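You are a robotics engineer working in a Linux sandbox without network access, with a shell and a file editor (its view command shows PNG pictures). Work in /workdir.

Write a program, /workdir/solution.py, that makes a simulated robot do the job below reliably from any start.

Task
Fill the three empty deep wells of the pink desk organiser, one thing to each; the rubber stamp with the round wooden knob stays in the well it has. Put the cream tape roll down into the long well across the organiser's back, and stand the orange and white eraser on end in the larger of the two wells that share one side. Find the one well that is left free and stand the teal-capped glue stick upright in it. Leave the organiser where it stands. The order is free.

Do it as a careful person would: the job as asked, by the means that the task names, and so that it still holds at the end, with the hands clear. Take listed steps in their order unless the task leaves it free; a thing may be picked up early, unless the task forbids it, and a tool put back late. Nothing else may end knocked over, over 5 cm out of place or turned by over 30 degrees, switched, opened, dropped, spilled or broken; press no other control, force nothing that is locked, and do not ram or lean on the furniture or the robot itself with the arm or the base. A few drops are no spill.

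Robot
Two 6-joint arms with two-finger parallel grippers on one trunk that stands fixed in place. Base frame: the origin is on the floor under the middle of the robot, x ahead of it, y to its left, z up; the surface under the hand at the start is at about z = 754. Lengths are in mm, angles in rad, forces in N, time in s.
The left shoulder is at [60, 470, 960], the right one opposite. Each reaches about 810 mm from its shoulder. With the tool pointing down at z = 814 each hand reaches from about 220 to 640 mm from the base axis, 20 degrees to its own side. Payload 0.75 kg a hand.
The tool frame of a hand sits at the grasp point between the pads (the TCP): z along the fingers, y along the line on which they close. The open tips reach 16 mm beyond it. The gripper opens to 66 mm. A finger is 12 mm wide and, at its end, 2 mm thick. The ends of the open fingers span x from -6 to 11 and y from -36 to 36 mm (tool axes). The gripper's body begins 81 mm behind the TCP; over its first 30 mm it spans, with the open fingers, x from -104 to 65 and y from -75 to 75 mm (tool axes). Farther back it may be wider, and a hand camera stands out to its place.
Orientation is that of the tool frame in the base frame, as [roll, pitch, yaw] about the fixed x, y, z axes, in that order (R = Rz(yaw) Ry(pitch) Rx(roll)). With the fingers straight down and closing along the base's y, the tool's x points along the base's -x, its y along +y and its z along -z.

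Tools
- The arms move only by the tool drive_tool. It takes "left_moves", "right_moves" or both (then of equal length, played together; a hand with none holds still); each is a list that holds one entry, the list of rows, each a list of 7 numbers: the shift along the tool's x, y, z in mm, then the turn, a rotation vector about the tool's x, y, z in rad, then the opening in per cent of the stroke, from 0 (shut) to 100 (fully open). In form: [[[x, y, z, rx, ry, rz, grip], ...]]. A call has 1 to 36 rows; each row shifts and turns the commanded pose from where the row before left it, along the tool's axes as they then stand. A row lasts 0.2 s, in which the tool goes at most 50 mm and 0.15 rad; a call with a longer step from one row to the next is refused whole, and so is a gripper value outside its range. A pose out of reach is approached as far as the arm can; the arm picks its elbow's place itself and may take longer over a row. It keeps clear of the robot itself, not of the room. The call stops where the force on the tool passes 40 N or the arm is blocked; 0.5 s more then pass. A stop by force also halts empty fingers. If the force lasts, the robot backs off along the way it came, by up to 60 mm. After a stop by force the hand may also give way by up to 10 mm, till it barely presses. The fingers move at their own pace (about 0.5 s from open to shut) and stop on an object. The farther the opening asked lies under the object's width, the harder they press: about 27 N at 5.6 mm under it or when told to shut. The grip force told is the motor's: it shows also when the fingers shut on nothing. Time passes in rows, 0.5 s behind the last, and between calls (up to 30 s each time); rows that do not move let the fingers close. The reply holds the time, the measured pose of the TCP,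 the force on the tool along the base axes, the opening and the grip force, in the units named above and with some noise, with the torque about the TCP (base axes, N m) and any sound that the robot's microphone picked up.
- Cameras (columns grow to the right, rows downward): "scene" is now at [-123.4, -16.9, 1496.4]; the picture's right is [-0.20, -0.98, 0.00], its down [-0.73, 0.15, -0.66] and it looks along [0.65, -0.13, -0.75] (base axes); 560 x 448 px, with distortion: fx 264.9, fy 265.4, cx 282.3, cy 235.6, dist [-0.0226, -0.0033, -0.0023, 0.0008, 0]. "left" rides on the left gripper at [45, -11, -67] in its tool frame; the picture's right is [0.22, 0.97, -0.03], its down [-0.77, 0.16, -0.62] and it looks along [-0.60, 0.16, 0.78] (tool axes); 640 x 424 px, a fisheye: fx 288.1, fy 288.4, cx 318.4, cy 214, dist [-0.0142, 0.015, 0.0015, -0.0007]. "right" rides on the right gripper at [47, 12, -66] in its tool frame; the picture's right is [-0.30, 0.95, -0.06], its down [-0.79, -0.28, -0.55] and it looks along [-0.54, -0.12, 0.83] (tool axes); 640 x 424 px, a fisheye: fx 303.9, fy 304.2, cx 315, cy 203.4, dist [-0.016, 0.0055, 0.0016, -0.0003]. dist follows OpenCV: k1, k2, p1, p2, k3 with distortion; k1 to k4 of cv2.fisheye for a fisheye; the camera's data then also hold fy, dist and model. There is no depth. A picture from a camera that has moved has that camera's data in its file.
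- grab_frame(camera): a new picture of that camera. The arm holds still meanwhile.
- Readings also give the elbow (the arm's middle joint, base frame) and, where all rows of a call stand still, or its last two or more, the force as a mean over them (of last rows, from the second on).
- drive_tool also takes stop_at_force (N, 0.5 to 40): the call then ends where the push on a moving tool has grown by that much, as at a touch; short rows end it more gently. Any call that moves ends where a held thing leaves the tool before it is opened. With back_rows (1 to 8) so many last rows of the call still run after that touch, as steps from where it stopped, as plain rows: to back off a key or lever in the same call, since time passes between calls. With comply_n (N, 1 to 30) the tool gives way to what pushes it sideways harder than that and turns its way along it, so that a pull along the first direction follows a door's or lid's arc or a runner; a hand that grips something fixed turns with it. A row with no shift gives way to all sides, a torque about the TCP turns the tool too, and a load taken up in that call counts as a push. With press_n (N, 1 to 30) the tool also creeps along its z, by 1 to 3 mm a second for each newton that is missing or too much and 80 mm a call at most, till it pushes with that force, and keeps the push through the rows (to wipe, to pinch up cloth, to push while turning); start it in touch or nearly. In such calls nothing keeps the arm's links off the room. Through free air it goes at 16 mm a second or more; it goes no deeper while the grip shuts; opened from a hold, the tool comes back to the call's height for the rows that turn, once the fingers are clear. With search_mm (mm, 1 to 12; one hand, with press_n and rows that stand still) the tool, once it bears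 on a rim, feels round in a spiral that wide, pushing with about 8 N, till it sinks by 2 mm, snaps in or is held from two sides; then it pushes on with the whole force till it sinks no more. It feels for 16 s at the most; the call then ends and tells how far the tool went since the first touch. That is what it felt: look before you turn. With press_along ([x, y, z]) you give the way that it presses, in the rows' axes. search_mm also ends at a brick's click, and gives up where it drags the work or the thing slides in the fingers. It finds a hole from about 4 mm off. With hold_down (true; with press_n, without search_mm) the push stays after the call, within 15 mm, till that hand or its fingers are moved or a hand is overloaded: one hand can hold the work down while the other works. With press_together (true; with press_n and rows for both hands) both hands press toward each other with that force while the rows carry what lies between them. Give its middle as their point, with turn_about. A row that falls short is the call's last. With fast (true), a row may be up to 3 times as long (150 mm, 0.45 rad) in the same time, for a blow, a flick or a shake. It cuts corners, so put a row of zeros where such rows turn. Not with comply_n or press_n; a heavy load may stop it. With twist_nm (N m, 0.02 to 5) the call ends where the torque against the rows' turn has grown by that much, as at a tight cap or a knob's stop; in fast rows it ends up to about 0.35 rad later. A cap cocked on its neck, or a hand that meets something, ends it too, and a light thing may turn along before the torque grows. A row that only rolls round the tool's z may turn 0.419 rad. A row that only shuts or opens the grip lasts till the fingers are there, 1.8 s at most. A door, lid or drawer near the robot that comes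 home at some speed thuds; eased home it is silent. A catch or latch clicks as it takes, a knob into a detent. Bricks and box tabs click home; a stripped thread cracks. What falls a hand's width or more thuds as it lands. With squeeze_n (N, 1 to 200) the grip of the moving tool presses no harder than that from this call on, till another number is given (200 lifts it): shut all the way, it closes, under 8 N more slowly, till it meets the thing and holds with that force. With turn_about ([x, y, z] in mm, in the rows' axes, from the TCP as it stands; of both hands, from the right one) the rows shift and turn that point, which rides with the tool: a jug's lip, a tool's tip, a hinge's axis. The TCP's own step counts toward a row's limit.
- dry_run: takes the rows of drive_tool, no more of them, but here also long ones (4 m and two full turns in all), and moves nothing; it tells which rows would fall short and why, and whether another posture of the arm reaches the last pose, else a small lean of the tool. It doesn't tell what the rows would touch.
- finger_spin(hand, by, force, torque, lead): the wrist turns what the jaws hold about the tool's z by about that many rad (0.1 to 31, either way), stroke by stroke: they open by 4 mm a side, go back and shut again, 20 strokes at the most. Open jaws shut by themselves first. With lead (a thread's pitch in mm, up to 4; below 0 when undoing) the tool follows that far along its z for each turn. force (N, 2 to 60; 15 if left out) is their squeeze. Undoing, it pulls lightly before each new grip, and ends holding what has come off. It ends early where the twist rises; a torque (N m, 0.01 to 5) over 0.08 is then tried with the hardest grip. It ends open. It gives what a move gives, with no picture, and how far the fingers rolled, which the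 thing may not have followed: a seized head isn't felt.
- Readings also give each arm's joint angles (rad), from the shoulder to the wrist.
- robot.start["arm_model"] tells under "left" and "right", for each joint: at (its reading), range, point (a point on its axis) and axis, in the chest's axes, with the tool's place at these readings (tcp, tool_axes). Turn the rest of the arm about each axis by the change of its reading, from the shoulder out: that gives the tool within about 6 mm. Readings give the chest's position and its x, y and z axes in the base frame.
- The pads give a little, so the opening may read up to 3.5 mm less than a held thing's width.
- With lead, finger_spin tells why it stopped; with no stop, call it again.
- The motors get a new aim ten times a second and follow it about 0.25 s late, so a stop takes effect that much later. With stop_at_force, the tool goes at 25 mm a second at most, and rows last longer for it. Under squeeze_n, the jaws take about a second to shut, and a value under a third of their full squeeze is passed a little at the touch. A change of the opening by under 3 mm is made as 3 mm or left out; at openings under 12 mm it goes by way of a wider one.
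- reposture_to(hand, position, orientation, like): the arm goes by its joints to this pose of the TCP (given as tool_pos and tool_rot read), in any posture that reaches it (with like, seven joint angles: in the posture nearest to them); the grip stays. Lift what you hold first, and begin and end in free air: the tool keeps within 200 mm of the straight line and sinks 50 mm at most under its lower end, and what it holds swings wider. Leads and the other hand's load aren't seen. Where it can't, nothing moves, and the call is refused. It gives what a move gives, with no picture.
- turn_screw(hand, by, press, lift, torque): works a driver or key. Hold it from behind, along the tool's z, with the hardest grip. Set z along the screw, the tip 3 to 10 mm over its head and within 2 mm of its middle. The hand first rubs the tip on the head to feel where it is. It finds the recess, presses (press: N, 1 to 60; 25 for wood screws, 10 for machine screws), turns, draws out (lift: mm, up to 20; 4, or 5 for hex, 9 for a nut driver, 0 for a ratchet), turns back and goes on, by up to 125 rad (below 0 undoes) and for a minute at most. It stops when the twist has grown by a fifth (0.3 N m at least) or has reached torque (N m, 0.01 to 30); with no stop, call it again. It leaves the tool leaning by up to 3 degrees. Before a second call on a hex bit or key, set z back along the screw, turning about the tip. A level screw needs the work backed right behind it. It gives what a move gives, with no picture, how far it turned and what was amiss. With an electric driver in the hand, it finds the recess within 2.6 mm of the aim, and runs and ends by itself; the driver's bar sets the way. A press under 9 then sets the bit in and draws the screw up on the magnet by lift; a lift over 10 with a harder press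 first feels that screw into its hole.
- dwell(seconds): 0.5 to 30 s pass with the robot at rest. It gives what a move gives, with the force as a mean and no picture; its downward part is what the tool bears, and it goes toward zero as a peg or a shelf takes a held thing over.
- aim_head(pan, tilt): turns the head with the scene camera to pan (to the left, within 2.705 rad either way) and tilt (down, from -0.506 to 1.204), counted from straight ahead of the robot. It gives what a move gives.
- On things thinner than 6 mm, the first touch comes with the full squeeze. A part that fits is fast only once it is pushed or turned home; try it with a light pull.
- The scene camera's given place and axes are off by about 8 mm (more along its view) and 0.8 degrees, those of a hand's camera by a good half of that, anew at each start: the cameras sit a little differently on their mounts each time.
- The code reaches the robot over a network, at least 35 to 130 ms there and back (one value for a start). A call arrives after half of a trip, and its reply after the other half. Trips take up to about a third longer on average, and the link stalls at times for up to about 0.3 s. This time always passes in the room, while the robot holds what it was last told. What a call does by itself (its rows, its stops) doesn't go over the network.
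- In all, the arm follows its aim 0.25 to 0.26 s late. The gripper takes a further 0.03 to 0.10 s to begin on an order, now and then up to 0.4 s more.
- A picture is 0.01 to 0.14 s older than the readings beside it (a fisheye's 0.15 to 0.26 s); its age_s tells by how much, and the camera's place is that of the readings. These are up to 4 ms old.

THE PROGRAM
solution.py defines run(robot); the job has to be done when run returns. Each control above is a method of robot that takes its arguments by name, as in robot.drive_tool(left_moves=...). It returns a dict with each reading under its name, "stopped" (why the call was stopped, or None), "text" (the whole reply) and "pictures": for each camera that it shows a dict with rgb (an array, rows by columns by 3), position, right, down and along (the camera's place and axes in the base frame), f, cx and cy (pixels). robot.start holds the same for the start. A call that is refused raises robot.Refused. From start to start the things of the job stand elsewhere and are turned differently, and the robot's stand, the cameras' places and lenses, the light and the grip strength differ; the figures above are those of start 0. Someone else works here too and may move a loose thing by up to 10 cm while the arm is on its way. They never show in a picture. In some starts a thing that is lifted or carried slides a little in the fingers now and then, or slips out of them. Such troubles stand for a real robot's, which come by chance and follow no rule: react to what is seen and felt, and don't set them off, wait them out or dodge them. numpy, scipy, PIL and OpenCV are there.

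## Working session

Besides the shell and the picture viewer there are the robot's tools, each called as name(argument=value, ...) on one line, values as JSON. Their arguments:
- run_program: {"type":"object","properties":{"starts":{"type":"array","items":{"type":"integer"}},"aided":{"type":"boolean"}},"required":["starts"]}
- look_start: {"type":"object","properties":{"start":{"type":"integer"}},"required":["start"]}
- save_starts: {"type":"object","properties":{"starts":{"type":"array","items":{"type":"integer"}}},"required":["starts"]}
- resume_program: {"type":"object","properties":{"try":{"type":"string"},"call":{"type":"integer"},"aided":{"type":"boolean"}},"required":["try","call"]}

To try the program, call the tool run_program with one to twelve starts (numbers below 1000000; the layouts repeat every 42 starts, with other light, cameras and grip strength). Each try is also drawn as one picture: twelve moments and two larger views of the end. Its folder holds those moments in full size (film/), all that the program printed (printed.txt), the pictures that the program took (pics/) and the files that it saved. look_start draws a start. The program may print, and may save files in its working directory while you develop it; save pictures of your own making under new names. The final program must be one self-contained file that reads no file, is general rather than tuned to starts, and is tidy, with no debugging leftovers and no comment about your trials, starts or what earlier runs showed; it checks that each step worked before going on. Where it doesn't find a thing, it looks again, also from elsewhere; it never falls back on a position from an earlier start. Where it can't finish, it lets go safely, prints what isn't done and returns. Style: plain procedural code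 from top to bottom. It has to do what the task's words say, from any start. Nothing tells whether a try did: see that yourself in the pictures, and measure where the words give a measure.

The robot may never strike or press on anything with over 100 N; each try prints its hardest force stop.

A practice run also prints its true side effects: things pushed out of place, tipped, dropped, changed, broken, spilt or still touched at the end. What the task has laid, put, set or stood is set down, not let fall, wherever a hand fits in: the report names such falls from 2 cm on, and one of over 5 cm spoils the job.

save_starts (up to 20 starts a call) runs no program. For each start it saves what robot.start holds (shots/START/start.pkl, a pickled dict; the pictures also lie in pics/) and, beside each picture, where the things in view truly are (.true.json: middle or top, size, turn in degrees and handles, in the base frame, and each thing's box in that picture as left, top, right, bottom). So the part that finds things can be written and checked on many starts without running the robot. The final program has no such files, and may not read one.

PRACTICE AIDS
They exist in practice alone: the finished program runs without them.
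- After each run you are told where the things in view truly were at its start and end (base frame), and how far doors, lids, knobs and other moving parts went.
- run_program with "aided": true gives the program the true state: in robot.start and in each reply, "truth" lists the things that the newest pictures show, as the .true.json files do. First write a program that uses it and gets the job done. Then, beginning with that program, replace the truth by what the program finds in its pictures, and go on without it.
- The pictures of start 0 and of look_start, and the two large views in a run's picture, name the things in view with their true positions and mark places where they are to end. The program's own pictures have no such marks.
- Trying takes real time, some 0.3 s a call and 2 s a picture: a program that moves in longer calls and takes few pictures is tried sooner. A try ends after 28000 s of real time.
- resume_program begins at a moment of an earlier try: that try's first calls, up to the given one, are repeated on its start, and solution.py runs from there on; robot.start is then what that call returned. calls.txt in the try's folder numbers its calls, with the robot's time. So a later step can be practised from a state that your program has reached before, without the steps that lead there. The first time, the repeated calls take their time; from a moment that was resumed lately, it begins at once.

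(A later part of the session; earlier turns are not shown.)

```bash
cd /workdir && wc -l src/*.py && cat build.sh && cat dev/ed.py && cat dev/hooks.py && cp solution.py /workdir/dev/solution_v029.py.bak
```

```text
  136 src/a_geom.py
   91 src/b_shapes.py
  452 src/c_vision.py
  137 src/d_clear.py
  179 src/e_motion.py
  285 src/f_survey.py
  159 src/g_plan.py
  257 src/h_handle.py
   12 src/z_run.py
 1708 total
#!/bin/bash
cd /workdir; cat src/*.py > solution.py
if [ "$1" = dev ]; then cat dev/hooks.py >> solution.py; fi
python3 -m py_compile solution.py && wc -l solution.py
def sub(f,a,b,n=1):
    f='/workdir/src/'+f;s=open(f).read();assert a in s,(f,a);open(f,'w').write(s.replace(a,b) if n==0 else s.replace(a,b,n))
def put(f,name,code):
    """replace a top-level function"""
    import re
    f='/workdir/src/'+f;s=open(f).read();a=s.index('def '+name+'(');m=re.search(r'\n\n\n',s[a:]);b=a+m.end() if m else len(s)
    open(f,'w').write(s[:a]+(code.strip('\n')+'\n\n\n' if code else '')+s[b:])


# ---- development hooks
import pickle as _pk, time as _time, traceback as _tb
_LOG=[];_D={'cell':None,'truth':{}};_F=open('debug.txt','w')
np.set_printoptions(suppress=True,linewidth=220,precision=1)
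def dbg(*a): print('[%d]'%len(_LOG),*a,file=_F,flush=True)
class _Rob:
    def __init__(s,r): s.r=r;s.start=r.start;s.Refused=r.Refused
    def __getattr__(s,n):
        def f(**k):
            rep=getattr(s.r,n)(**k);_LOG.append((n,k,rep))
            for t in rep.get('truth') or []: _D['truth'][t['name']]=t
            if rep.get('stopped'): dbg('STOPPED',rep['stopped'][:150])
            return rep
        return f
def _wrap(name,after):
    g=globals()
    if name not in g: return
    f=g[name]
    def w(*a,**k):
        n=len(_LOG);t=_time.process_time();r=f(*a,**k)
        try: after(r,len(_LOG)-n,_time.process_time()-t,*a,**k)
        except Exception: dbg('hook',_tb.format_exc())
        return r
    g[name]=w
def _snap(cell): return _pk.loads(_pk.dumps({k:v for k,v in cell.items() if k not in('robot',)}))
_CELLS=[]
def _rel(name):
    T=_D['truth'];o=T['desk organiser'];cell=_D['cell']
    return (cell['things'][name][:3,3]-cell['organiser'][:3,3])-(np.array(T[name]['centre'])-o['centre']+[0,0,50])
def _a_glide(r,n,t,cell,arm,pose,*a,**k):
    e=to_vector(inverse(pose)@true_pose(arm,arm['joints']));dbg('glide',arm['hand'],'calls',n,'err',pose[:3,:3]@e[:3],e[3:]*1000,'F',_LOG[-1][2].get(arm['hand']+'_force'),'z %.1f push %.1f'%(pose[2,3]-cell['desk'],_D.get('push',0)))
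_wrap('glide_till_touch',_a_glide)
def _a_settle(r,n,t,cell,arm,joints,tol,slack):
    _D['push']=length(tip_offsets(arm,arm['joints']+tension(arm)-slack))
    if not r: dbg('HELD BACK')
_wrap('settle',_a_settle)
def _a_note(r,n,t,cell,view,names):
    for name in names:
        if name not in r: dbg('not seen',name);continue
        P=cell['things'][name]
        dbg('seen',name,P[:3,3],'up',P[2,:3],'yaw %.0f'%np.degrees(np.arctan2(P[1,0],P[0,0])),'vs truth',_rel(name) if name in _D['truth'] and 'desk organiser' in _D['truth'] else '','%.1fs'%t)
_wrap('note_things',_a_note)
def _a_cal(r,n,t,cell,arm):
    E=np.array([to_vector(inverse(true_pose(arm,j))@cell['organiser']@inverse(arm['mount']@s)) for j,s in arm['sightings']])
    dbg('calibrated',arm['hand'],'calls',n,'res mm',length(E[:,:3]),'mrad',length(E[:,3:])*1000,'err',arm['errors']*([1000]*6+[1]*3),'mount',(arm['mount']-arm['given mount'])[:3,3],'%.1fs'%t)
_wrap('calibrate',_a_cal)
def _a_div(r,n,t,cell,views):
    if 'divider' in cell: v=to_vector(inverse(cell['organiser'])@cell['divider']);dbg('divider',v[:2],np.degrees(v[5]).round(1))
    else: dbg('NO DIVIDER')
_wrap('note_divider',_a_div)
def _a_view(r,n,t,cell,arm=None):
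    _D['cell']=cell;c=_snap({k:v for k,v in cell.items() if k not in ('map','plain round','from edge')});_CELLS.append((len(_LOG),c))
_wrap('take_view',_a_view)
_wrap('free_path',lambda r,n,t,*a:dbg('path','NONE' if r is None else '','%.1fs'%t) if t>1.5 or r is None else 0)
_wrap('track',lambda r,n,t,view,name,f,sp:dbg('track','desk' if len(sp)==4 else 'wide' if sp[0]>3 else 'tight',r[0]*np.where(np.array(sp)<.5,57.3,1),'%.2f sum %.0f'%(r[1].mean(),(r[1]-.3).sum())))
_lean=lambda T:int(round(np.degrees(np.arccos(np.clip(-T[2,2],-1,1)))*(1 if T[2,0]>0 else -1)))
_wrap('choose_take',lambda r,n,t,cell,name:dbg('plan take',name,r[0]['hand'],'lean',_lean(cell['things'][name]@r[1]),'%.1fs'%t))
def _a_way(r,n,t,cell,arm,name,g,rounds):
    if rounds<6: return
    if not np.isfinite(r[0]): return dbg('no way in')
    P=r[1]@arm['held at'];dbg('way in',name,'cost %.0f lean'%r[0],_lean(r[1]),'drop %.0f'%(apply(P,SURFACE[arm['holds']])[:,2].min()-cell['desk']-4),'at',(inverse(cell['organiser'])@P)[:3,3])
_wrap('way_into_well',_a_way)
_wrap('choose_spot',lambda r,n,t,cell,arm:dbg('spot cost %.0f'%r[0],r[1][:3,3],'lean',_lean(r[1]@inverse(arm['held at']))))
_wrap('note_organiser',lambda r,n,t,*a:dbg('organiser off',r and round(r,1)))
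_wrap('area_in_well',lambda r,n,t,c,v,name:dbg('area',name,round(r)))
_print=print
def print(*a,**k):
    if not k: dbg('PRINT',*a)
    _print(*a,**k)
_wrap('set_opening',lambda r,n,t,cell,arm,o:dbg('opening %.1f ->'%o,arm['opening'],_LOG[-1][2].get(arm['hand']+'_grasp_force'),[l for l in _LOG[-1][2]['text'].split('\n') if 'sound' in l or 'heard' in l]))
_run=run
def run(robot):
    try: _run(_Rob(robot))
    except Exception: dbg(_tb.format_exc());print(_tb.format_exc()[-80:])
    dbg('cpu',_time.process_time())
    _pk.dump({'log':_LOG,'cells':_CELLS,'cell':_snap(_D['cell']),'start':robot.start},open('log.pkl','wb'))
```

View /workdir/runs/029_start3021/film.png

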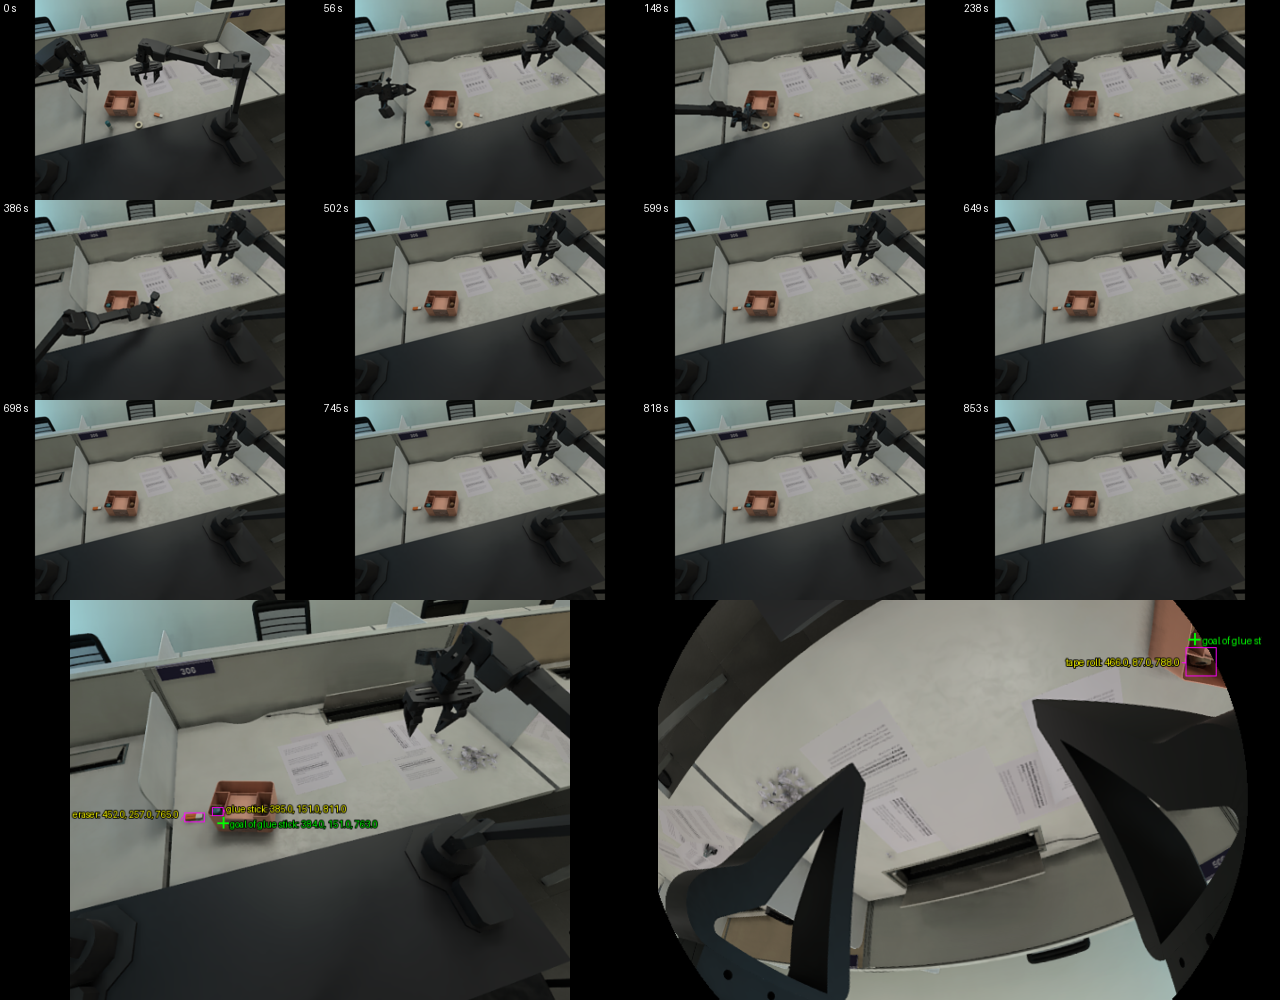

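View /workdir/runs/029_start3027/film.png

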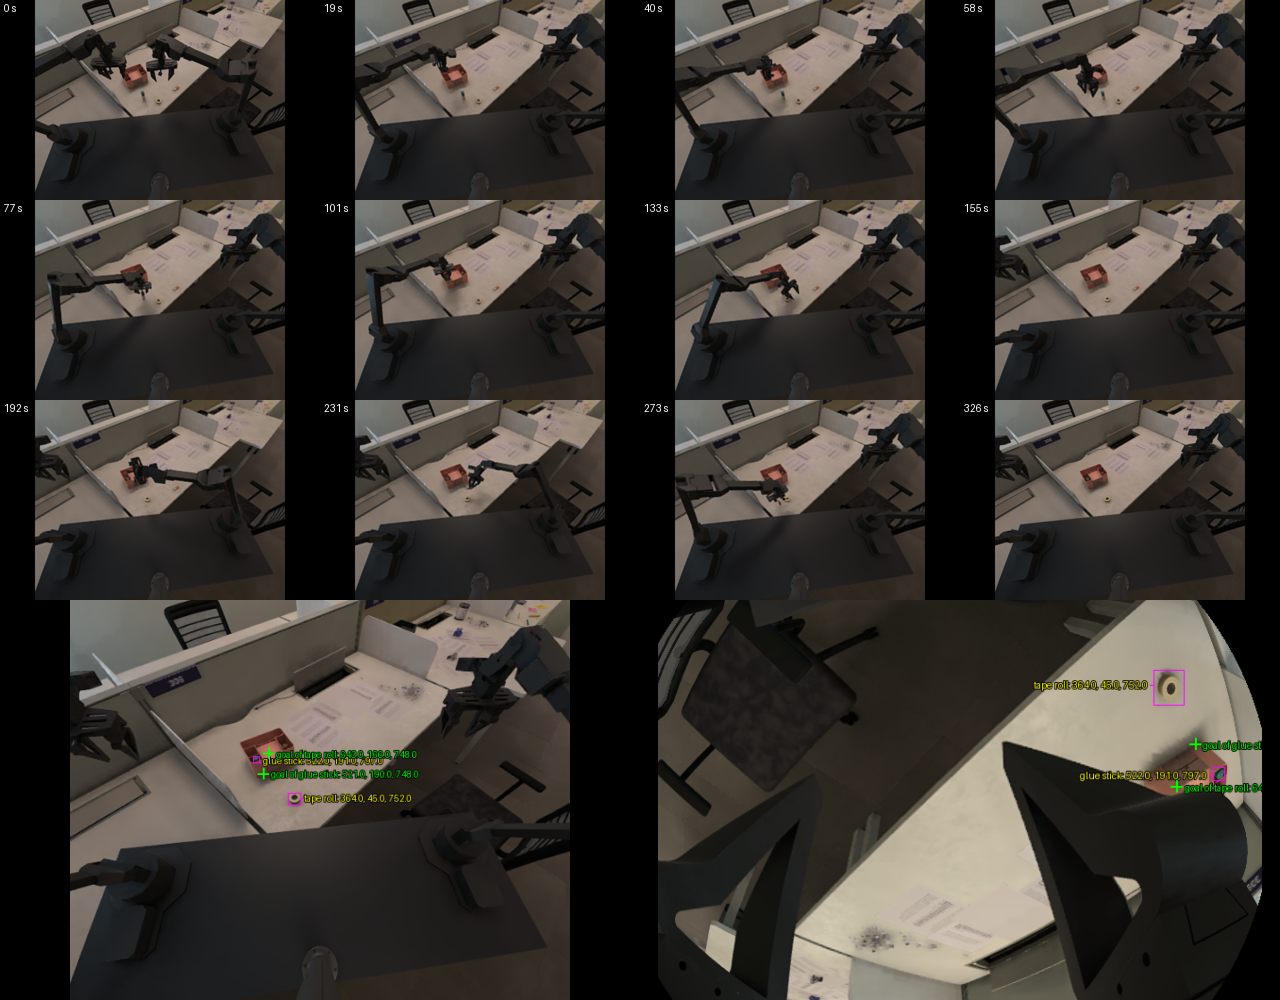

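```bash
cd /workdir && cat src/a_geom.py src/b_shapes.py src/d_clear.py
```

```text
"""Puts the tape roll, the eraser and the glue stick into their wells of the desk organiser.

Lengths are in mm and angles in rad. A pose is a 4 x 4 matrix; most helpers take stacks of them.
"""
import itertools

import cv2
import numpy as np
from scipy.ndimage import distance_transform_edt, gaussian_filter, map_coordinates
from scipy.optimize import least_squares
from scipy.spatial.transform import Rotation

# ------------------------------------------------------------------ poses

QUARTER = np.pi / 2


def shift(offset):
    offset = np.asarray(offset, float)
    pose = np.tile(np.eye(4), offset.shape[:-1] + (1, 1))
    pose[..., :3, 3] = offset
    return pose


def turn(axis, angle):
    """Rotation about 'x', 'y' or 'z'."""
    i, j = {'x': (1, 2), 'y': (2, 0), 'z': (0, 1)}[axis]
    pose = np.tile(np.eye(4), np.shape(angle) + (1, 1))
    pose[..., i, i] = pose[..., j, j] = np.cos(angle)
    pose[..., j, i] = np.sin(angle)
    pose[..., i, j] = -np.sin(angle)
    return pose


def inverse(pose):
    return np.linalg.inv(pose)


def apply(pose, points):
    """Points (n, 3) moved by a pose, or by each pose of a stack."""
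    return np.asarray(points, float) @ np.swapaxes(pose[..., :3, :3], -1, -2) + pose[..., None, :3, 3]


def from_vector(vector):
    pose = shift(vector[:3])
    pose[:3, :3] = Rotation.from_rotvec(vector[3:6]).as_matrix()
    return pose


def to_vector(pose):
    return np.concatenate([pose[..., :3, 3], Rotation.from_matrix(pose[..., :3, :3]).as_rotvec()], -1)


def about(point, pose):
    """The same motion, with its rotation taken about the given point."""
    return shift(point) @ pose @ shift(-np.asarray(point, float))


def slid(pose, motion):
    """The pose slid by x and y and turned about the vertical."""
    return shift(motion[..., :3] * [1, 1, 0]) @ about(pose[:3, 3], turn('z', motion[..., 2])) @ pose


def raised(pose, height):
    return shift(np.multiply.outer(height, [0, 0, 1.0])) @ pose


def length(vectors):
    return np.linalg.norm(vectors, axis=-1)


def unit(vectors):
    return vectors / np.maximum(length(vectors), 1e-9)[..., None]


def grid(*axes):
    """Every combination of the given values, one to a row."""
    return np.stack(np.meshgrid(*axes, indexing='ij'), -1).reshape(-1, len(axes)).astype(float)


def rings(levels, count):
    """Points on circles round the z axis, given as (radius, z)."""
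    angle = np.arange(count) * 2 * np.pi / count
    return np.vstack([np.c_[r * np.cos(angle), r * np.sin(angle), np.full(count, z)] for r, z in levels])


# ------------------------------------------------------------------ the arms' geometry

HANDS = ('left', 'right')
MIRROR = {'left': -1.0, 'right': 1.0}
SHOULDER = {'left': np.array([60.0, 470.0, 960.0]), 'right': np.array([60.0, -470.0, 960.0])}
UPPER_ARM, UPPER_ARM_BEND, FOREARM, WRIST_TO_TCP = 305.85, 0.196, 300.0, 199.74
TIP_Z, TIP_X, STROKE = 16.0, 3.35, 66.0


def forearm_pose(hand, joints):
    """The forearm's frame at the wrist centre, x along the forearm."""
    q = np.moveaxis(np.asarray(joints, float), -1, 0)
    return (shift(SHOULDER[hand]) @ turn('z', MIRROR[hand] * q[0]) @ turn('y', q[1] + UPPER_ARM_BEND)
            @ shift([0, 0, UPPER_ARM]) @ turn('y', q[2] - UPPER_ARM_BEND - QUARTER) @ shift([FOREARM, 0, 0]))


def nominal_pose(hand, joints):
    """The tool pose that the robot reads at these joint angles."""
    q = np.moveaxis(np.asarray(joints, float), -1, 0)
    return (forearm_pose(hand, joints) @ turn('x', MIRROR[hand] * q[3]) @ turn('y', q[4])
            @ turn('x', MIRROR[hand] * q[5]) @ shift([WRIST_TO_TCP, 0, 0]) @ turn('y', QUARTER))


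def nominal_joints(hand, pose):
    """Joint angles for a read pose; the elbow comes out straight where it is out of reach."""
    x, y, z = np.moveaxis(pose[..., :3, 3] - pose[..., :3, 2] * WRIST_TO_TCP - SHOULDER[hand], -1, 0)
    cosine = (x * x + y * y + z * z - UPPER_ARM ** 2 - FOREARM ** 2) / (2 * UPPER_ARM * FOREARM)
    bend = np.arccos(np.clip(cosine, -1, 1))
    heading = np.arctan2(y, x)
    lift = np.arctan2(np.hypot(x, y), z) - np.arctan2(FOREARM * np.sin(bend), UPPER_ARM + FOREARM * np.cos(bend))
    wrist = turn('y', QUARTER - lift - bend) @ turn('z', -heading) @ pose @ turn('y', -QUARTER)
    side = MIRROR[hand]
    return np.stack([side * heading, lift - UPPER_ARM_BEND, bend + UPPER_ARM_BEND,
                     side * np.arctan2(wrist[..., 1, 0], -wrist[..., 2, 0]),
                     np.arccos(np.clip(wrist[..., 0, 0], -1, 1)),
                     side * np.arctan2(wrist[..., 0, 1], wrist[..., 0, 2])], -1)


def finger_corners(depth, opening, side):
    """The four corners of one finger's section at each depth behind its tip, in the tool frame.

    They come in the order: -x inner, -x outer, +x inner, +x outer.
    """
    depth = np.asarray(depth, float)
    across = (np.interp(depth, [0, 70, 90], [-1.55, -26.2, -27]),
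              np.interp(depth, [0, 49, 60, 90], [8.25, 18.3, 27, 27]))
    outward = (0.096 * depth, np.interp(depth, [0, 55, 62], [2.05, 25.4, 26.5]))
    return np.array([np.c_[x, side * (opening / 2 + y), TIP_Z - depth] for x in across for y in outward])


# ------------------------------------------------------------------ the things' shapes

# The organiser's frame stands on the desk under its middle: x to its right, y to its back.
RIM_HEIGHT, TRAY_WALL_HEIGHT, WELL_FLOOR = 100.0, 92.0, 4.0
CORNER_CENTRE, CORNER_RADIUS = np.array([85.5, 59.5]), 12.0
ORGANISER_BOX = grid([-100, 100], [-74, 74], [0, RIM_HEIGHT])
WELL = {'glue stick': np.array([[-97.5, -71.0], [-49.4, -34.2]]),
        'eraser': np.array([[-97.5, -31.7], [-49.4, 21.9]]),
        'tape roll': np.array([[-97.5, 24.4], [97.5, 71.5]])}

# A thing's frame is at its middle: z along the roll's axis, toward the cap, toward the white end.
NAMES = ('glue stick', 'tape roll', 'eraser')
HALF = {'glue stick': np.array([12.3, 12.3, 48.5]),
        'tape roll': np.array([25.0, 25.0, 8.0]),
        'eraser': np.array([11.0, 5.8, 31.0])}
SURFACE = {'glue stick': rings([(12.3, z) for z in np.linspace(-48.5, 48.5, 4)], 12),
           'tape roll': rings([(25, -8), (25, 8)], 24),
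           'eraser': grid([-11, 11], [-5.8, 5.8], np.linspace(-31, 31, 4))}
RESTS = {'glue stick': [np.eye(4), turn('x', QUARTER)],
         'tape roll': [np.eye(4), turn('x', QUARTER)],
         'eraser': [turn('x', QUARTER), turn('y', QUARTER), np.eye(4), turn('x', np.pi)],
         'organiser': [np.eye(4)]}

# What is coloured and what is plain on each thing, as convex pieces. A flat piece has the way that it faces.
SOLID = (0, 0, 0)
COLOURED = {'glue stick': [(rings([(12.1, 12), (12.3, 47), (11, 48.5)], 32), SOLID)],
            'tape roll': [(rings([(25, -8), (25, 8)], 48), SOLID)]
            + [(rings([(25, 8 * s)], 48), (0, 0, s)) for s in (-1, 1)],
            'eraser': [(grid([11 * s], [-5.8, 5.8], [-29.5, 8.1]), (s, 0, 0)) for s in (-1, 1)]
            + [(grid([-11, 11], [5.8 * s], [-29.5, 8.1]), (0, s, 0)) for s in (-1, 1)],
            'organiser': [(np.vstack([rings([(14.4, 0), (14.4, RIM_HEIGHT)], 8) + corner * [*CORNER_CENTRE, 0]
                                      for corner in grid([-1, 1], [-1, 1], [0])]), SOLID)]}
PLAIN = {'glue stick': [(rings([(11.6, -48.5), (12.15, -47), (12.15, 12)], 32), SOLID),
                        (rings([(11.8, 48)], 24), (0, 0, 1))],
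         'tape roll': [(rings([(r, 8 * s)], 24), (0, 0, s)) for s in (-1, 1) for r in (12.4, 15)],
         'eraser': [(grid([-10.6, 10.6], [-5.4, 5.4], [8.1, 30.7]), SOLID)]
         + [(grid([-10.6, 10.6], [-5.4, 5.4], [30.7 * s]), (0, 0, s)) for s in (-1, 1)]}
COLOURED_POINTS = {name: np.vstack([points for points, _ in pieces]) for name, pieces in COLOURED.items()}


def rim_lines():
    """Points along the middle of the organiser's rims, and the rims' directions there."""
    side, back, inner, cross, split, radius = 98.75, 72.8, 48.2, 23.15, -32.95, 13.2
    lines = [([radius - side, back], [side - radius, back], RIM_HEIGHT),
             ([-inner, split], [-side, split], RIM_HEIGHT),
             ([5 - inner, cross], [inner - 5, cross], TRAY_WALL_HEIGHT)]
    for s in (-1, 1):
        lines += [([s * side, radius - back], [s * side, back - radius], RIM_HEIGHT),
                  ([s * inner, -back], [s * inner, cross], RIM_HEIGHT),
                  ([s * inner, cross], [s * side, cross], RIM_HEIGHT),
                  ([s * inner, -back], [s * (side - radius), -back], RIM_HEIGHT)]
    points, directions = [], []
    for first, last, height in lines:
        first, last = np.r_[first, height], np.r_[last, height]
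        along, count = unit(last - first), int(length(last - first) / 4.5)
        points.append(np.linspace(first + 4 * along, last - 4 * along, count))
        directions.append(np.tile(along, (count, 1)))
    return np.vstack(points), np.vstack(directions)


RIM, RIM_DIRECTION = rim_lines()


def resting(name, pose, level):
    """The pose raised or lowered till the thing rests on that level."""
    pose = pose.copy()
    pose[..., 2, 3] += level - apply(pose, SURFACE.get(name, ORGANISER_BOX))[..., 2].min(-1)
    return pose


def grasp_width(name, grasp):
    """The thing's width between the fingers, with the tool at this pose in its frame."""
    return np.ptp(SURFACE[name] @ grasp[:3, 1])


def depth_inside(name, points):
    """How deep points of a thing's frame lie under its outer surface."""
    depths = HALF[name] - np.abs(points)
    if name != 'eraser':
        depths[..., 0] = HALF[name][0] - length(points[..., :2])
    return depths.min(-1)


def wall_gap(name, x, y):
    """How far points (organiser's frame) are inside the walls of this thing's well."""
    (left, front), (right, back) = WELL[name]
    corner = np.hypot(np.maximum(np.abs(x) - CORNER_CENTRE[0], 0), np.maximum(np.abs(y) - CORNER_CENTRE[1], 0))
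    straight = np.minimum(np.minimum(x - left, right - x), np.minimum(y - front, back - y))
    return np.where(corner > 0, np.minimum(straight, CORNER_RADIUS - corner), straight)


# ------------------------------------------------------------------ reaching and keeping clear

JOINT_LOW = np.array([-2.9, -1.7, 0.7, -1.6, 0.35, -2.95])
JOINT_HIGH = np.array([2.9, 1.18, 2.9, 1.6, 2.13, 2.95])
PARKED = np.array([0.3, -0.5, 1.8, 0.0, 1.75, 0.3])
ASIDE = np.array([0.0, 0.1, 1.3, 0.0, 1.85, 0.0])


def box_points(low, high):
    """Points spread over the faces of a box."""
    points = grid(*[np.linspace(a, b, int((b - a) / 31) + 2) for a, b in zip(low, high)])
    return points[((points == low) | (points == high)).any(1)]


# The gripper's rail, motor, camera and wrist in the tool frame, and the forearm in its own frame.
BODY = np.vstack([box_points([-40, -76, -108], [28, 76, -80]), box_points([-104, -26, -140], [-44, 26, -81]),
                  box_points([45, -28, -111], [70, 28, -62]), rings([(42, z) for z in (-130, -165, -200, -230)], 8)])
FOREARM_POINTS = apply(turn('y', -QUARTER), rings([(32, z) for z in np.linspace(25, FOREARM, 11)], 6))
PLATFORM = grid([-400, 182], [-600, 600], [835])
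ARM_BASE = grid([-80, 80], [-80, 80], [40])
DIVIDER = grid([-11, 11], [-5, 700], [215])

# The desk's maps lie round the organiser; their rows go along its x.
MAP_STEP = 2.5
MAP_AXIS = np.arange(-180, 181) * MAP_STEP
MAP_POINTS = grid(MAP_AXIS, MAP_AXIS, [0]).reshape(len(MAP_AXIS), -1, 3)


def true_pose(arm, joints):
    """Where the tool really is at these joint readings."""
    return shift(arm['errors'][6:]) @ nominal_pose(arm['hand'], joints + arm['errors'][:6])


def joints_for(arm, pose):
    return nominal_joints(arm['hand'], shift(-arm['errors'][6:]) @ pose) - arm['errors'][:6]


def joint_room(joints):
    """The least angle that is left to a joint's limit; below 0 the pose is out of reach."""
    return np.minimum(joints - JOINT_LOW, JOINT_HIGH - joints).min(-1)


def strain(arm, joints):
    """A cost for postures near a limit or a goal that was missed, with a stretched elbow or a twisted forearm."""
    room = joint_room(joints)
    return (np.where(room > 0, 40 * np.maximum(0.12 - room, 0), np.inf)
            + sum(40 * np.maximum(0.6 - length((joints - goal)[..., :5]), 0) for goal in arm['missed goals'])
            + 25 * np.maximum(1 - joints[..., 2], 0) + 4 * np.maximum(np.abs(joints[..., 3]) - 0.7, 0))


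def finger_points(opening, spacing=12):
    """Points along the fingers' edges and under their carriages, in the tool frame."""
    depths = np.arange(0, 62, spacing)
    return np.vstack([finger_corners(depths, opening, side).reshape(-1, 3) for side in (-1, 1)]
                     + [grid([-40, -6, 27], side * (opening / 2 + np.array([0, 27])), [-55]) for side in (-1, 1)])


def tool_points(arm):
    """Points on the fingers and on what they hold, in the tool frame."""
    held = [apply(arm['held at'], SURFACE[arm['holds']])] if arm['holds'] else []
    return np.vstack([finger_points(arm['opening'])] + held)


def standing_obstacles(cell, apart_from=None):
    """The corner points of all that stands on or at the desk."""
    found = [PLATFORM] + [SHOULDER[hand] + ARM_BASE for hand in HANDS]
    found += [apply(pose, SURFACE[name]) for name, pose in cell['things'].items() if name != apart_from]
    found += [apply(cell[name], points) for name, points in (('organiser', ORGANISER_BOX), ('divider', DIVIDER))
              if name in cell]
    return found


def obstacles(cell, arm):
    """The standing obstacles and the other arm's gripper."""
    return standing_obstacles(cell) + [apply(true_pose(other, other['joints']), BODY)
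                                       for other in cell['arms'] if other is not arm]


def gap_to(obstacle_list, points):
    """The least distance of each set of points from upright boxes round the obstacles."""
    x, y, z = np.ascontiguousarray(np.moveaxis(points, -1, 0), np.float32)
    least = np.full(x.shape[:-1], np.inf)
    for corners in obstacle_list:
        (mx, my), (long, wide), angle = cv2.minAreaRect(corners[:, :2].astype(np.float32))
        c, s = float(np.cos(np.radians(angle))), float(np.sin(np.radians(angle)))
        beside = np.maximum(np.abs(c * x + s * y - (c * mx + s * my)) - long / 2,
                            np.abs(c * y - s * x - (c * my - s * mx)) - wide / 2)
        least = np.minimum(least, np.maximum(beside, z - float(corners[:, 2].max())).min(-1))
    return least


def arm_gap(arm, joints, points, obstacle_list):
    """How far the forearm, the gripper's body and more points of the tool stay from the obstacles."""
    gaps, points = [], np.vstack([points, BODY])
    for part in np.array_split(joints.reshape(-1, 6), 1 + joints.size // 1500):
        forearm = apply(forearm_pose(arm['hand'], part + arm['errors'][:6]), FOREARM_POINTS) + arm['errors'][6:]
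        gaps.append(gap_to(obstacle_list, np.concatenate([apply(true_pose(arm, part), points), forearm], 1)))
    return np.concatenate(gaps).reshape(joints.shape[:-1])


def desk_slab(cell, height=0):
    return grid([-2000, 2000], [-2000, 2000], [cell['desk'] + height])


def on_map(cell, name, points):
    """What one of the desk's maps holds under these points."""
    return sample(cell[name].T, (apply(inverse(cell['map frame']), points) - MAP_AXIS[0]) / MAP_STEP, 0)


def free_path(cell, arm, goal):
    """A short, smooth way through joint space that keeps well off everything, or None.

    A held thing is kept low over the desk, and the farther from its edge the higher it is.
    """
    points, obstacle_list = tool_points(arm), obstacles(cell, arm) + [desk_slab(cell)]
    share = np.linspace(0, 1, 33)[:, None]
    straight, bulges = np.linspace(arm['joints'], goal, 33), 4 * share * (1 - share) * np.c_[1 - share, share]
    detours = np.linspace(0, PARKED - straight[[0, -1]], 8)
    for scale in (0.5, 0.25, 0.15, 0.08, 0.4, 0.15, 0.1, 0.1, 0.06, 0):
        paths = straight + bulges @ detours
        gaps, places = arm_gap(arm, paths, points, obstacle_list), true_pose(arm, paths)[..., :3, 3]
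        wanted = np.minimum(gaps[:, :1] + 80 * length(paths - paths[:, :1]),
                            gaps[:, -1:] + 80 * length(paths - paths[:, -1:]))
        short = np.maximum(np.minimum(wanted, 35 + arm['doubt']) - gaps, 0).max(1)
        beyond = np.maximum(np.minimum(joint_room(straight), 0) - joint_room(paths), 0).max(1)
        far = 8 * length(np.diff(paths, axis=1)) + 0.06 * length(np.diff(places, axis=1))
        costs = short + 0.15 * short ** 2 + 3000 * beyond + far.sum(1)
        if arm['holds']:
            heights, from_edge = places[..., 2] - cell['desk'], on_map(cell, 'from edge', places)
            costs += (0.6 * np.maximum(90 + 0.4 * heights - from_edge, 0) + 0.06 * heights).mean(1)
        best = costs.argmin()
        if short[best] < 5 and not arm['holds']:
            break
        detours = cell['chance'].normal(detours[best], np.linspace(0, scale, 70)[:, None, None])
    return paths[best] if gaps[best].min() > min(8 + arm['doubt'], *gaps[best, [0, -1]] - 2) else None
```

```bash
cd /workdir && cat src/e_motion.py src/f_survey.py
```

```text
# ------------------------------------------------------------------ moving

# A joint stays behind its command by about PLAY, and the shoulder sags the more the farther it reaches.
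PLAY = np.array([0.002, 0.016, 0.006, 0.002, 0.003, 0.003])
SAG_PER_MM = np.array([0, 9e-5, 0, 0, 0, 0])
FINE, ROUGH, HELD_BACK, STRETCHED = 1.8, 30.0, 13.0, 1.1


def read_pose(reply, hand):
    pose = shift(reply[hand + '_tool_pos'])
    pose[:3, :3] = Rotation.from_euler('xyz', reply[hand + '_tool_rot']).as_matrix()
    return pose


def note_readings(arm, reply):
    arm['joints'] = nominal_joints(arm['hand'], read_pose(reply, arm['hand']))
    arm['opening'] = reply[arm['hand'] + '_grip_width']


def new_arm(start, hand):
    mount = inverse(read_pose(start, hand)) @ given_camera_pose(start['pictures'][hand])
    arm = {'hand': hand, 'given mount': mount, 'mount': mount, 'errors': np.zeros(9), 'doubt': 30.0, 'handicap': 3.0,
           'sightings': [], 'missed goals': [], 'way': np.zeros(6), 'play': PLAY, 'grip': 100.0, 'holds': None}
    note_readings(arm, start)
    arm['command'] = arm['joints']
    return arm


def tool_steps(arm, path):
    """The tool's shift and turn, in its own axes, from each set of joint angles to the next."""
    poses = nominal_pose(arm['hand'], path)
    return to_vector(inverse(poses[:-1]) @ poses[1:])


def send(cell, arm, commands):
    """Drives through commanded joint angles, and tells whether the robot got through them."""
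    commands = np.vstack([arm['command'], commands])
    steps = tool_steps(arm, commands)
    too_long = np.flatnonzero((length(steps[:, :3]) > 42) | (length(steps[:, 3:]) > 0.135))
    commands = np.insert(commands, too_long + 1, (commands[too_long] + commands[too_long + 1]) / 2, 0)
    rows = np.c_[tool_steps(arm, commands), np.full(len(commands) - 1, arm['grip'])]
    for part in np.array_split(np.arange(len(rows)), -(-len(rows) // 36)):
        reply = cell['robot'].drive_tool(**{arm['hand'] + '_moves': [rows[part].tolist()]})
        note_readings(arm, reply)
        arm['command'] = commands[part[-1] + 1]
        if reply['stopped']:
            arm['command'], arm['way'] = arm['joints'], np.zeros(6)
        if arm['holds'] and arm['opening'] < 0.7 * grasp_width(arm['holds'], inverse(arm['held at'])):
            name, arm['holds'] = arm['holds'], None
            raise RuntimeError('the %s slipped out of the fingers' % name)
        if reply['stopped']:
            return False
    return True


def lead(arm, joints, ways):
    """How far the commands lie beyond joint readings, after moves that went these ways."""
    gripper = apply(nominal_pose(arm['hand'], joints), [[0, 0, -130]]) - SHOULDER[arm['hand']]
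    return arm['play'] * ways - length(gripper[..., :2]) * SAG_PER_MM


def tension(arm):
    """What the commands have beyond their lead. It grows where something holds the arm back."""
    return arm['command'] - arm['joints'] - lead(arm, arm['joints'], arm['way'])


def follow(cell, arm, path, speed):
    """Moves along joint readings, easing in and out, with commands that make up for play and sag.

    The path begins at the present readings. At speed 1 a row goes 30 mm or turns by 0.11 rad, but
    less with a stretched arm, whose friction shows as a large force.
    """
    steps = tool_steps(arm, path)
    effort = np.max([length(steps[:, :3]) / 30, length(steps[:, 3:]) / 0.11,
                     np.abs(np.diff(path, axis=0)).max(1) / 0.13], 0)
    along = np.r_[0, np.cumsum(effort * np.interp(path[1:, 2], [0.7, STRETCHED], [1.8, 1]) + 1e-9)]
    count = int(along[-1] / speed) + 4
    pace = np.minimum(np.minimum(np.arange(count), np.arange(count)[::-1]) + 1, 4)
    marks = np.r_[0, np.cumsum(pace)] / pace.sum() * along[-1]
    path = np.stack([np.interp(marks, along, joint) for joint in path.T], 1)
    ways = [arm['way']]
    for step in np.diff(path, axis=0):
        ways.append(np.clip(ways[-1] + step / 0.0005, -1, 1))
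    commands = path + lead(arm, path, ways) + tension(arm)
    arm['way'] = ways[-1]
    return send(cell, arm, commands[[*range(1, count + 1), count]])


def tip_offsets(arm, joints):
    """How points round the fingertips would move on going to other joint readings."""
    points = [[0, 0, TIP_Z], [0, 30, 0], [0, -30, 0], [0, 0, 70]]
    moves = apply(nominal_pose(arm['hand'], joints), points) - apply(nominal_pose(arm['hand'], arm['joints']), points)
    return moves.reshape(np.shape(joints)[:-1] + (12,)) / 2


def settle(cell, arm, joints, tolerance, slack):
    """Corrects what is left of a move, and tells whether the tool got there without being held back.

    Joints move in small jerks, so as few as possible are used. The slack is the free arm's tension.
    """
    for attempt in range(7):
        off, push = tip_offsets(arm, joints), tension(arm) - slack
        pushed = tip_offsets(arm, arm['joints'] + push)
        if length(pushed) > (HELD_BACK if pushed[2] < 2 else 3 * HELD_BACK) and length(off) > 3:
            send(cell, arm, np.linspace(arm['command'], arm['command'] - push, 6))
            return False
        if length(off) < tolerance * (1 + attempt / 6) or attempt == 6:
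            return length(off) < tolerance + 4
        effects, choices = tip_offsets(arm, arm['joints'] + np.eye(6) / 1000).T * 1000, []
        for used in grid(*[[0, 1]] * 6)[1:]:
            usable = effects * used
            step = used * np.linalg.solve(usable.T @ usable + 60 * np.eye(6), off @ usable)
            reversals = (step * arm['way'] < 0).sum()
            choices.append((length(effects @ step - off) + 0.1 * used.sum() + 0.15 * reversals, step))
        aim, way = arm['joints'] + min(choices, key=lambda choice: choice[0])[1], arm['way']
        if follow(cell, arm, np.array([arm['joints'], aim]), 0.4):
            arm['play'] = np.clip(arm['play'] + 0.1 * (arm['way'] - way) * (aim - arm['joints']), 0, 1.5 * PLAY)
        else:
            slack = tension(arm)


def travel(cell, arm, joints, tolerance=ROUGH):
    """Goes through free air to these joint readings, more slowly with a load or after a stop."""
    for speed in (0.6 if arm['holds'] else 1.0, 0.5, 0.3):
        path = free_path(cell, arm, joints)
        if path is not None and follow(cell, arm, path, speed) and settle(cell, arm, joints, tolerance, tension(arm)):
            return
    arm['missed goals'].append(joints)
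    raise RuntimeError('the %s arm has no free way' % arm['hand'])


def glide_till_touch(cell, arm, pose, tolerance=ROUGH):
    """Takes the tool slowly along a straight line to a pose, and tells whether it got there."""
    for speed in (0.25, 0.12)[:1 + (arm['joints'][2] < STRETCHED)]:
        here, slack = true_pose(arm, arm['joints']), tension(arm)
        way = to_vector(inverse(here) @ pose)
        path = joints_for(arm, np.array([here @ from_vector(way * share) for share in np.linspace(0, 1, 13)]))
        if follow(cell, arm, path, speed):
            return settle(cell, arm, path[-1], tolerance, slack)
    return False


def glide(cell, arm, pose, tolerance=ROUGH):
    if not glide_till_touch(cell, arm, pose, tolerance):
        arm['missed goals'].append(joints_for(arm, pose))
        raise RuntimeError('the %s hand is held back' % arm['hand'])


def highest_over(cell, arm, pose, most):
    """The pose raised by up to so much, as far as the arm reaches with ease and keeps clear."""
    poses = raised(pose, np.linspace(0, most, 7))
    joints = joints_for(arm, poses)
    gaps = np.minimum(arm_gap(arm, joints, tool_points(arm), standing_obstacles(cell) + [desk_slab(cell)]), 40)
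    return poses[np.argmax(gaps - strain(arm, joints))]


def back_out(cell, arm):
    """Raises the tool straight up till it is clear of everything, and opens empty fingers."""
    poses = raised(true_pose(arm, arm['joints']), np.arange(0, 150, 10))
    joints = joints_for(arm, poses)
    gaps = arm_gap(arm, joints, tool_points(arm), standing_obstacles(cell) + [desk_slab(cell, 12)])
    best = np.where(joint_room(joints) > -0.1, np.minimum(gaps, 15), -np.inf).argmax()
    if best:
        glide(cell, arm, poses[best], 4 * FINE)
    if not arm['holds'] and arm['grip'] < 100:
        set_opening(cell, arm, STROKE)


def park(cell, apart_from=None):
    for arm in cell['arms']:
        if arm is not apart_from and length(tip_offsets(arm, PARKED)) > 40:
            travel(cell, arm, PARKED)


def set_opening(cell, arm, opening):
    arm['grip'] = float(np.clip(100 * opening / STROKE, 0, 100))
    send(cell, arm, np.tile(arm['command'], (3, 1)))


# ------------------------------------------------------------------ looking

USUAL_DESK_HEIGHT = 754.0
FROM_ABOVE, ASLANT, ANY_SLANT = (0.0, 0.15), (0.5, 0.7), (0.0, 0.72)
ERROR_SPREAD = np.array([0.012, 0.01, 0.014, 0.035, 0.025, 0.03, 5, 5, 5])


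def place_view(cell, view, camera):
    """Gives a view its camera's pose, and with it the part of the picture that the organiser covers."""
    view['camera'], view['organiser'] = camera, np.zeros_like(view['hidden'])
    if 'organiser' in cell:
        view['organiser'] = hull_mask(view['picture'], apply(inverse(camera) @ cell['organiser'], ORGANISER_BOX), 3)


def arms_mask(cell, picture, camera):
    """The part of the head's picture that the arms cover."""
    mask, cube = np.zeros(picture['rgb'].shape[:2], bool), grid([-25, 25], [-25, 25], [-25, 25])
    for arm in cell['arms']:
        elbow, wrist = apply(forearm_pose(arm['hand'], arm['joints']), [[-FOREARM, 0, 0], [0, 0, 0]])
        gripper = apply(true_pose(arm, arm['joints']), grid([-40, 60], [-70, 70], [-WRIST_TO_TCP, 25]))
        for part in ((SHOULDER[arm['hand']] + cube, elbow + 2 * cube), (elbow + cube, wrist + cube), (gripper,)):
            mask |= hull_mask(picture, apply(inverse(camera), np.vstack(part)))
    return mask


def take_view(cell, arm=None):
    """A picture from an arm's camera, or from the head's, with all that is known about it."""
    source = arm['hand'] if arm else 'scene'
    picture = cell['robot'].grab_frame(camera=source)['pictures'][source]
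    view, camera = {'picture': picture, 'tints': tints(picture)}, given_camera_pose(picture)
    red, _, light = view['tints']
    black = (light < -1.3) & (np.abs(red) < 0.15)
    view['hidden'] = grown(np.pad(black[1:-1, 1:-1], 1, constant_values=True), 2)
    if arm:
        if arm['mount'] is arm['given mount']:
            mount, agreeing = fit_mount(picture, arm['mount'], arm['opening'])
            if agreeing >= 45:
                arm['mount'] = mount
        view['robot'] = finger_mask(picture, arm['mount'], arm['opening'])
        view['hidden'] |= view['robot']
        view['joints'] = nominal_joints(source, camera @ inverse(arm['given mount']))
        camera = true_pose(arm, view['joints']) @ arm['mount']
    else:
        view['robot'] = arms_mask(cell, picture, camera)
        camera = shift(cell['head error']) @ camera
    place_view(cell, view, camera)
    return view


def viewpoints(cell, arm, target, distance, slants):
    """Joint readings at which the camera sees a point from at least so far, and a cost for each.

    The line of sight should lean by an angle between the two slants.
    """
    chance, count, eye = cell['chance'], 4000, arm['mount'][:3, 3]
    farther = 280 * chance.random((count, 1)) ** 2
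    poses = (shift(target) @ turn('z', chance.uniform(-np.pi, np.pi, count))
             @ turn('y', np.pi + chance.uniform(0, 1.1, count)) @ turn('z', chance.uniform(-np.pi, np.pi, count))
             @ shift(-eye - unit([0, 0, 55] - eye) * (distance + farther)))
    joints, eyes = joints_for(arm, poses), apply(poses, [eye])[:, 0]
    slant = np.arccos(unit(eyes - target)[:, 2])
    costs = strain(arm, joints) + 3 * slant ** 2 + 25 * np.abs(slant - np.clip(slant, *slants)) + farther[:, 0] / 100
    in_the_way = [corners for corners in obstacles(cell, arm) if gap_to([corners], target[None]) > 5]
    good = (costs < costs.min() + 18) & (gap_to(in_the_way, np.linspace(eyes, target, 20, axis=1)[:, :-2]) > 12)
    floor = desk_slab(cell, 100 if 'divider' in cell else DIVIDER[0, 2])
    good[good] = arm_gap(arm, joints[good], tool_points(arm), obstacles(cell, arm) + [floor]) > 20 + arm['doubt']
    if not good.any():
        raise RuntimeError('the %s hand cannot look there' % arm['hand'])
    return joints[good], costs[good]


# ------------------------------------------------------------------ surveying the desk

def shows_near(view, centre, radius):
    """The part of a picture that shows the level of a point within some distance of it."""
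    return length(on_level(view['camera'], all_rays(view['picture']), centre[2]) - centre) < radius


def spot_organiser(cell, view):
    """The organiser's rough pose in the head's picture, or None. Its light tray tells front from back."""
    mask = colour_mask(view, 'organiser') & shows_near(view, [0, 0, cell['desk'] + 50], 1250)
    poses = find_on_desk(view, 'organiser', cell['desk'], mask, np.eye(4))
    if not poses:
        return None
    ways = poses[0] @ turn('z', [0, np.pi])
    tray = pixels_of(view, apply(ways, grid(np.linspace(-35, 35, 8), np.linspace(-60, -35, 4), [TRAY_WALL_HEIGHT])))
    return ways[sample(view['tints'][2], tray, -1).mean(1).argmax()]


def note_things(cell, view, sought):
    """Notes where the view shows things on the desk, and gives the names of those that it shows.

    It looks for the sought ones, and for others whose known place is in plain view.
    """
    around, seen = shows_near(view, apply(cell['organiser'], [[0, -120, 40]])[0], 480), []
    covered = grown(view['hidden'] | view['robot'], 8).astype(float)
    plain = [name for name, pose in cell['things'].items()
             if name not in sought and not sample(covered, pixels_of(view, apply(pose, SURFACE[name])), 1).any()]
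    for name in [*sought, *plain]:
        before = cell['things'].get(name, RESTS[name][0])
        for pose in find_on_desk(view, name, cell['desk'], colour_mask(view, name) & around, before):
            line_of_sight = np.linspace(apply(pose, COLOURED_POINTS[name]).mean(0), view['camera'][:3, 3], 100)
            if gap_to([apply(cell['organiser'], ORGANISER_BOX)], line_of_sight) > -3:
                cell['things'][name] = pose
                seen.append(name)
                break
    return seen


def desk_map(cell, views):
    """How light the desk is round the organiser, or 0 where it doesn't show."""
    points, layers = apply(cell['organiser'], MAP_POINTS), []
    for view in views:
        light = sample(np.where(view['robot'] | view['organiser'], np.nan, view['tints'][2]), pixels_of(view, points))
        central = (length(MAP_POINTS) < MAP_AXIS[-10]) & (unit(apply(inverse(view['camera']), points))[..., 2] > 0.55)
        layers.append(np.where(central, np.exp(light), np.nan))
    return np.ma.median(np.ma.masked_invalid(layers), 0).filled(0).astype(np.float32)


def note_desk(cell, views):
    """Maps how far each place lies from the desk's edge and how much plain desk it has round it."""
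    light = desk_map(cell, views)
    dark = grown(~grown(light > 0.45, 4), 4)
    parts = cv2.connectedComponents((dark & ((light > 0) | (length(MAP_POINTS) > 300))).astype(np.uint8))[1]
    for name, mask in (('plain round', light > 0.45), ('from edge', parts != parts[0, 0])):
        cell[name] = MAP_STEP * distance_transform_edt(mask)
    cell['map frame'] = cell['organiser']
    note_divider(cell, light)


def note_divider(cell, light):
    """Finds the white divider on the desk's map. It begins where the dark gap between two desks narrows."""
    def run_up(values):
        total = np.cumsum(values, -1)
        return total - np.minimum.accumulate(total, -1)

    middle, best = len(MAP_AXIS) // 2, 4.0
    for angle in np.arange(-45, 45, 0.5):
        turned = cv2.warpAffine(light, cv2.getRotationMatrix2D((middle, middle), -angle, 1), light.shape)
        turned = cv2.blur(turned, (3, 7))
        beside = np.minimum(np.roll(turned, 8, 0), np.roll(turned, -8, 0))
        known = (beside > 0.4) & (cv2.erode(turned, np.ones((9, 9))) > 0)
        darkness = known * np.clip(1 - turned / (beside + 0.01), 0, 1)
        scores = run_up(darkness - 0.3).max(1)
        if scores.max() > best:
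            best, row = scores.max(), scores.argmax()
            column = run_up(darkness[row] - 0.63 * np.sort(darkness[row])[-20]).argmax()
            cell['divider'] = (cell['organiser'] @ turn('z', np.radians(angle))
                               @ shift([MAP_AXIS[row], MAP_AXIS[column], 0]))


def look_over_desk(cell):
    """Finds all roughly with the head, which turns till it has the organiser, clear of the arms."""
    first_aim = cell['robot'].start['head pan, tilt']
    for count, aim in enumerate([first_aim, first_aim, (0.0, 0.85), (0.9, 0.7), (-0.9, 0.7), (1.7, 0.7), (-1.7, 0.7)]):
        if count == 1:
            for arm in cell['arms']:
                travel(cell, arm, ASIDE)
        cell['robot'].aim_head(pan=aim[0], tilt=aim[1])
        view = take_view(cell)
        pose = spot_organiser(cell, view)
        if pose is None:
            continue
        covered = view['robot'][hull_mask(view['picture'], apply(inverse(view['camera']) @ pose, ORGANISER_BOX))]
        if count or covered.mean() < 0.15:
            cell['organiser'] = pose
            place_view(cell, view, view['camera'])
            note_things(cell, view, NAMES)
            note_desk(cell, [view])
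            return view
    raise RuntimeError('the organiser is nowhere in view')


def sight_organiser(cell, view):
    """The organiser's exact pose in a hand camera's frame, or None."""
    picture, to_camera = view['picture'], inverse(view['camera'])
    seen = fit_rims(picture, search_rims(picture, to_camera @ cell['organiser']), view['hidden'])
    if seen is None:
        spotted = spot_organiser(cell, view)
        if spotted is not None:
            seen = fit_rims(picture, search_rims(picture, to_camera @ spotted), view['hidden'])
    return seen


def fit_errors(cell):
    """Fits the organiser's pose and the errors of the arms' readings to all sightings of the organiser."""
    def misfit(numbers):
        organiser = shift([0, 0, numbers[3]]) @ slid(cell['organiser'], numbers)
        parts = []
        for arm, errors in zip(cell['arms'], numbers[4:].reshape(2, 9)):
            parts.append(errors / ERROR_SPREAD)
            for joints, seen in arm['sightings']:
                off = inverse(organiser) @ true_pose({**arm, 'errors': errors}, joints) @ arm['mount'] @ seen
                parts.append(to_vector(about([0, 0, -RIM_HEIGHT], off)) / [0.6, 0.6, 0.6, 0.006, 0.006, 0.003])
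        return np.concatenate(parts)

    numbers = np.concatenate([np.zeros(4)] + [arm['errors'] for arm in cell['arms']])
    numbers = least_squares(misfit, numbers, loss='soft_l1', f_scale=2.5,
                            x_scale=np.r_[10, 10, 0.05, 10, ERROR_SPREAD, ERROR_SPREAD]).x
    cell['organiser'] = shift([0, 0, numbers[3]]) @ slid(cell['organiser'], numbers)
    cell['desk'] = cell['organiser'][2, 3]
    for arm, errors in zip(cell['arms'], numbers[4:].reshape(2, 9)):
        arm['errors'] = errors


def note_organiser(cell, view, point):
    """Sets the organiser's pose right at one of its points; gives by how much, or None if it doesn't show."""
    seen = sight_organiser(cell, view)
    if seen is None:
        return None
    off = to_vector(about(-point, inverse(cell['organiser']) @ view['camera'] @ seen))
    if abs(off[2]) > 5 or length(off[3:5]) > 0.05:
        return None
    motion = about(point, slid(np.eye(4), off[[0, 1, 5]]))
    cell['organiser'] = cell['organiser'] @ motion
    for arm in cell['arms']:
        arm['sightings'] = [(joints, pose @ motion) for joints, pose in arm['sightings']]
    if length(off[:2]) > 10:
        cell['well costs'] = {}
    return length(off[:2])


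def calibrate(cell, arm):
    """Looks at the organiser from several sides, to learn where it is and where the tool truly is."""
    park(cell, arm)
    views, arm['handicap'] = [], 5 * arm['handicap']
    for _ in range(16):
        rim = apply(cell['organiser'], [[0, -20, RIM_HEIGHT]])[0]
        joints, costs = viewpoints(cell, arm, rim, 190 if arm['sightings'] else 280, ANY_SLANT)
        novelty = [length((joints - view['joints']) * [3, 2, 1, 2, 2, 0.7]) for view in views]
        costs += 0.5 * length(joints - arm['joints']) - 3 * np.min(novelty or [0], 0)
        travel(cell, arm, joints[costs.argmin()])
        views.append(take_view(cell, arm))
        seen = sight_organiser(cell, views[-1])
        if seen is not None:
            arm['sightings'].append((views[-1]['joints'], seen))
            fit_errors(cell)
            arm['doubt'] = 15.0
        if len(arm['sightings']) >= 7 and arm['mount'] is not arm['given mount']:
            arm['doubt'] = arm['handicap'] = 0.0
            return
    raise RuntimeError('the %s hand gets no clear view of the organiser' % arm['hand'])


def look_at(cell, arm, target, distance, slants):
    """Takes the hand's camera over a point, and gives its view from there."""
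    if arm['doubt']:
        calibrate(cell, arm)
    park(cell, arm)
    joints, costs = viewpoints(cell, arm, target, distance, slants)
    travel(cell, arm, joints[np.argmin(costs + length(joints - arm['joints']))])
    return take_view(cell, arm)


def nearest_arm(cell, point):
    return min(cell['arms'], key=lambda arm: length(point - SHOULDER[arm['hand']]) + 30 * arm['handicap'])


def survey(cell):
    """Finds the organiser, the desk's height, the divider and, as far as they show, the things."""
    for arm in cell['arms']:
        travel(cell, arm, PARKED)
    head_view = look_over_desk(cell)
    arm = nearest_arm(cell, apply(cell['organiser'], [[-75, -50, 0]])[0])
    calibrate(cell, arm)
    spotted = spot_organiser(cell, head_view)
    if spotted is not None:
        cell['head error'] = cell['head error'] + (cell['organiser'] - spotted)[:3, 3]
        place_view(cell, head_view, shift(cell['head error']) @ given_camera_pose(head_view['picture']))
    views = [head_view]
    note_desk(cell, views)
    if 'divider' not in cell:
        for point in apply(cell['organiser'], grid([180, -180], [-140], [0])):
            views.append(look_at(cell, arm, point, 320, ANY_SLANT))
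        note_desk(cell, views)
    if 'divider' in cell:
        for point in apply(cell['divider'], [[40, -60, 0], [60, -120, 0]]):
            views.append(look_at(cell, arm, point, 320, ANY_SLANT))
        note_desk(cell, views)
    cell['things'] = {}
    for view in views:
        note_things(cell, view, [name for name in NAMES if name not in cell['things']])
    return True
```

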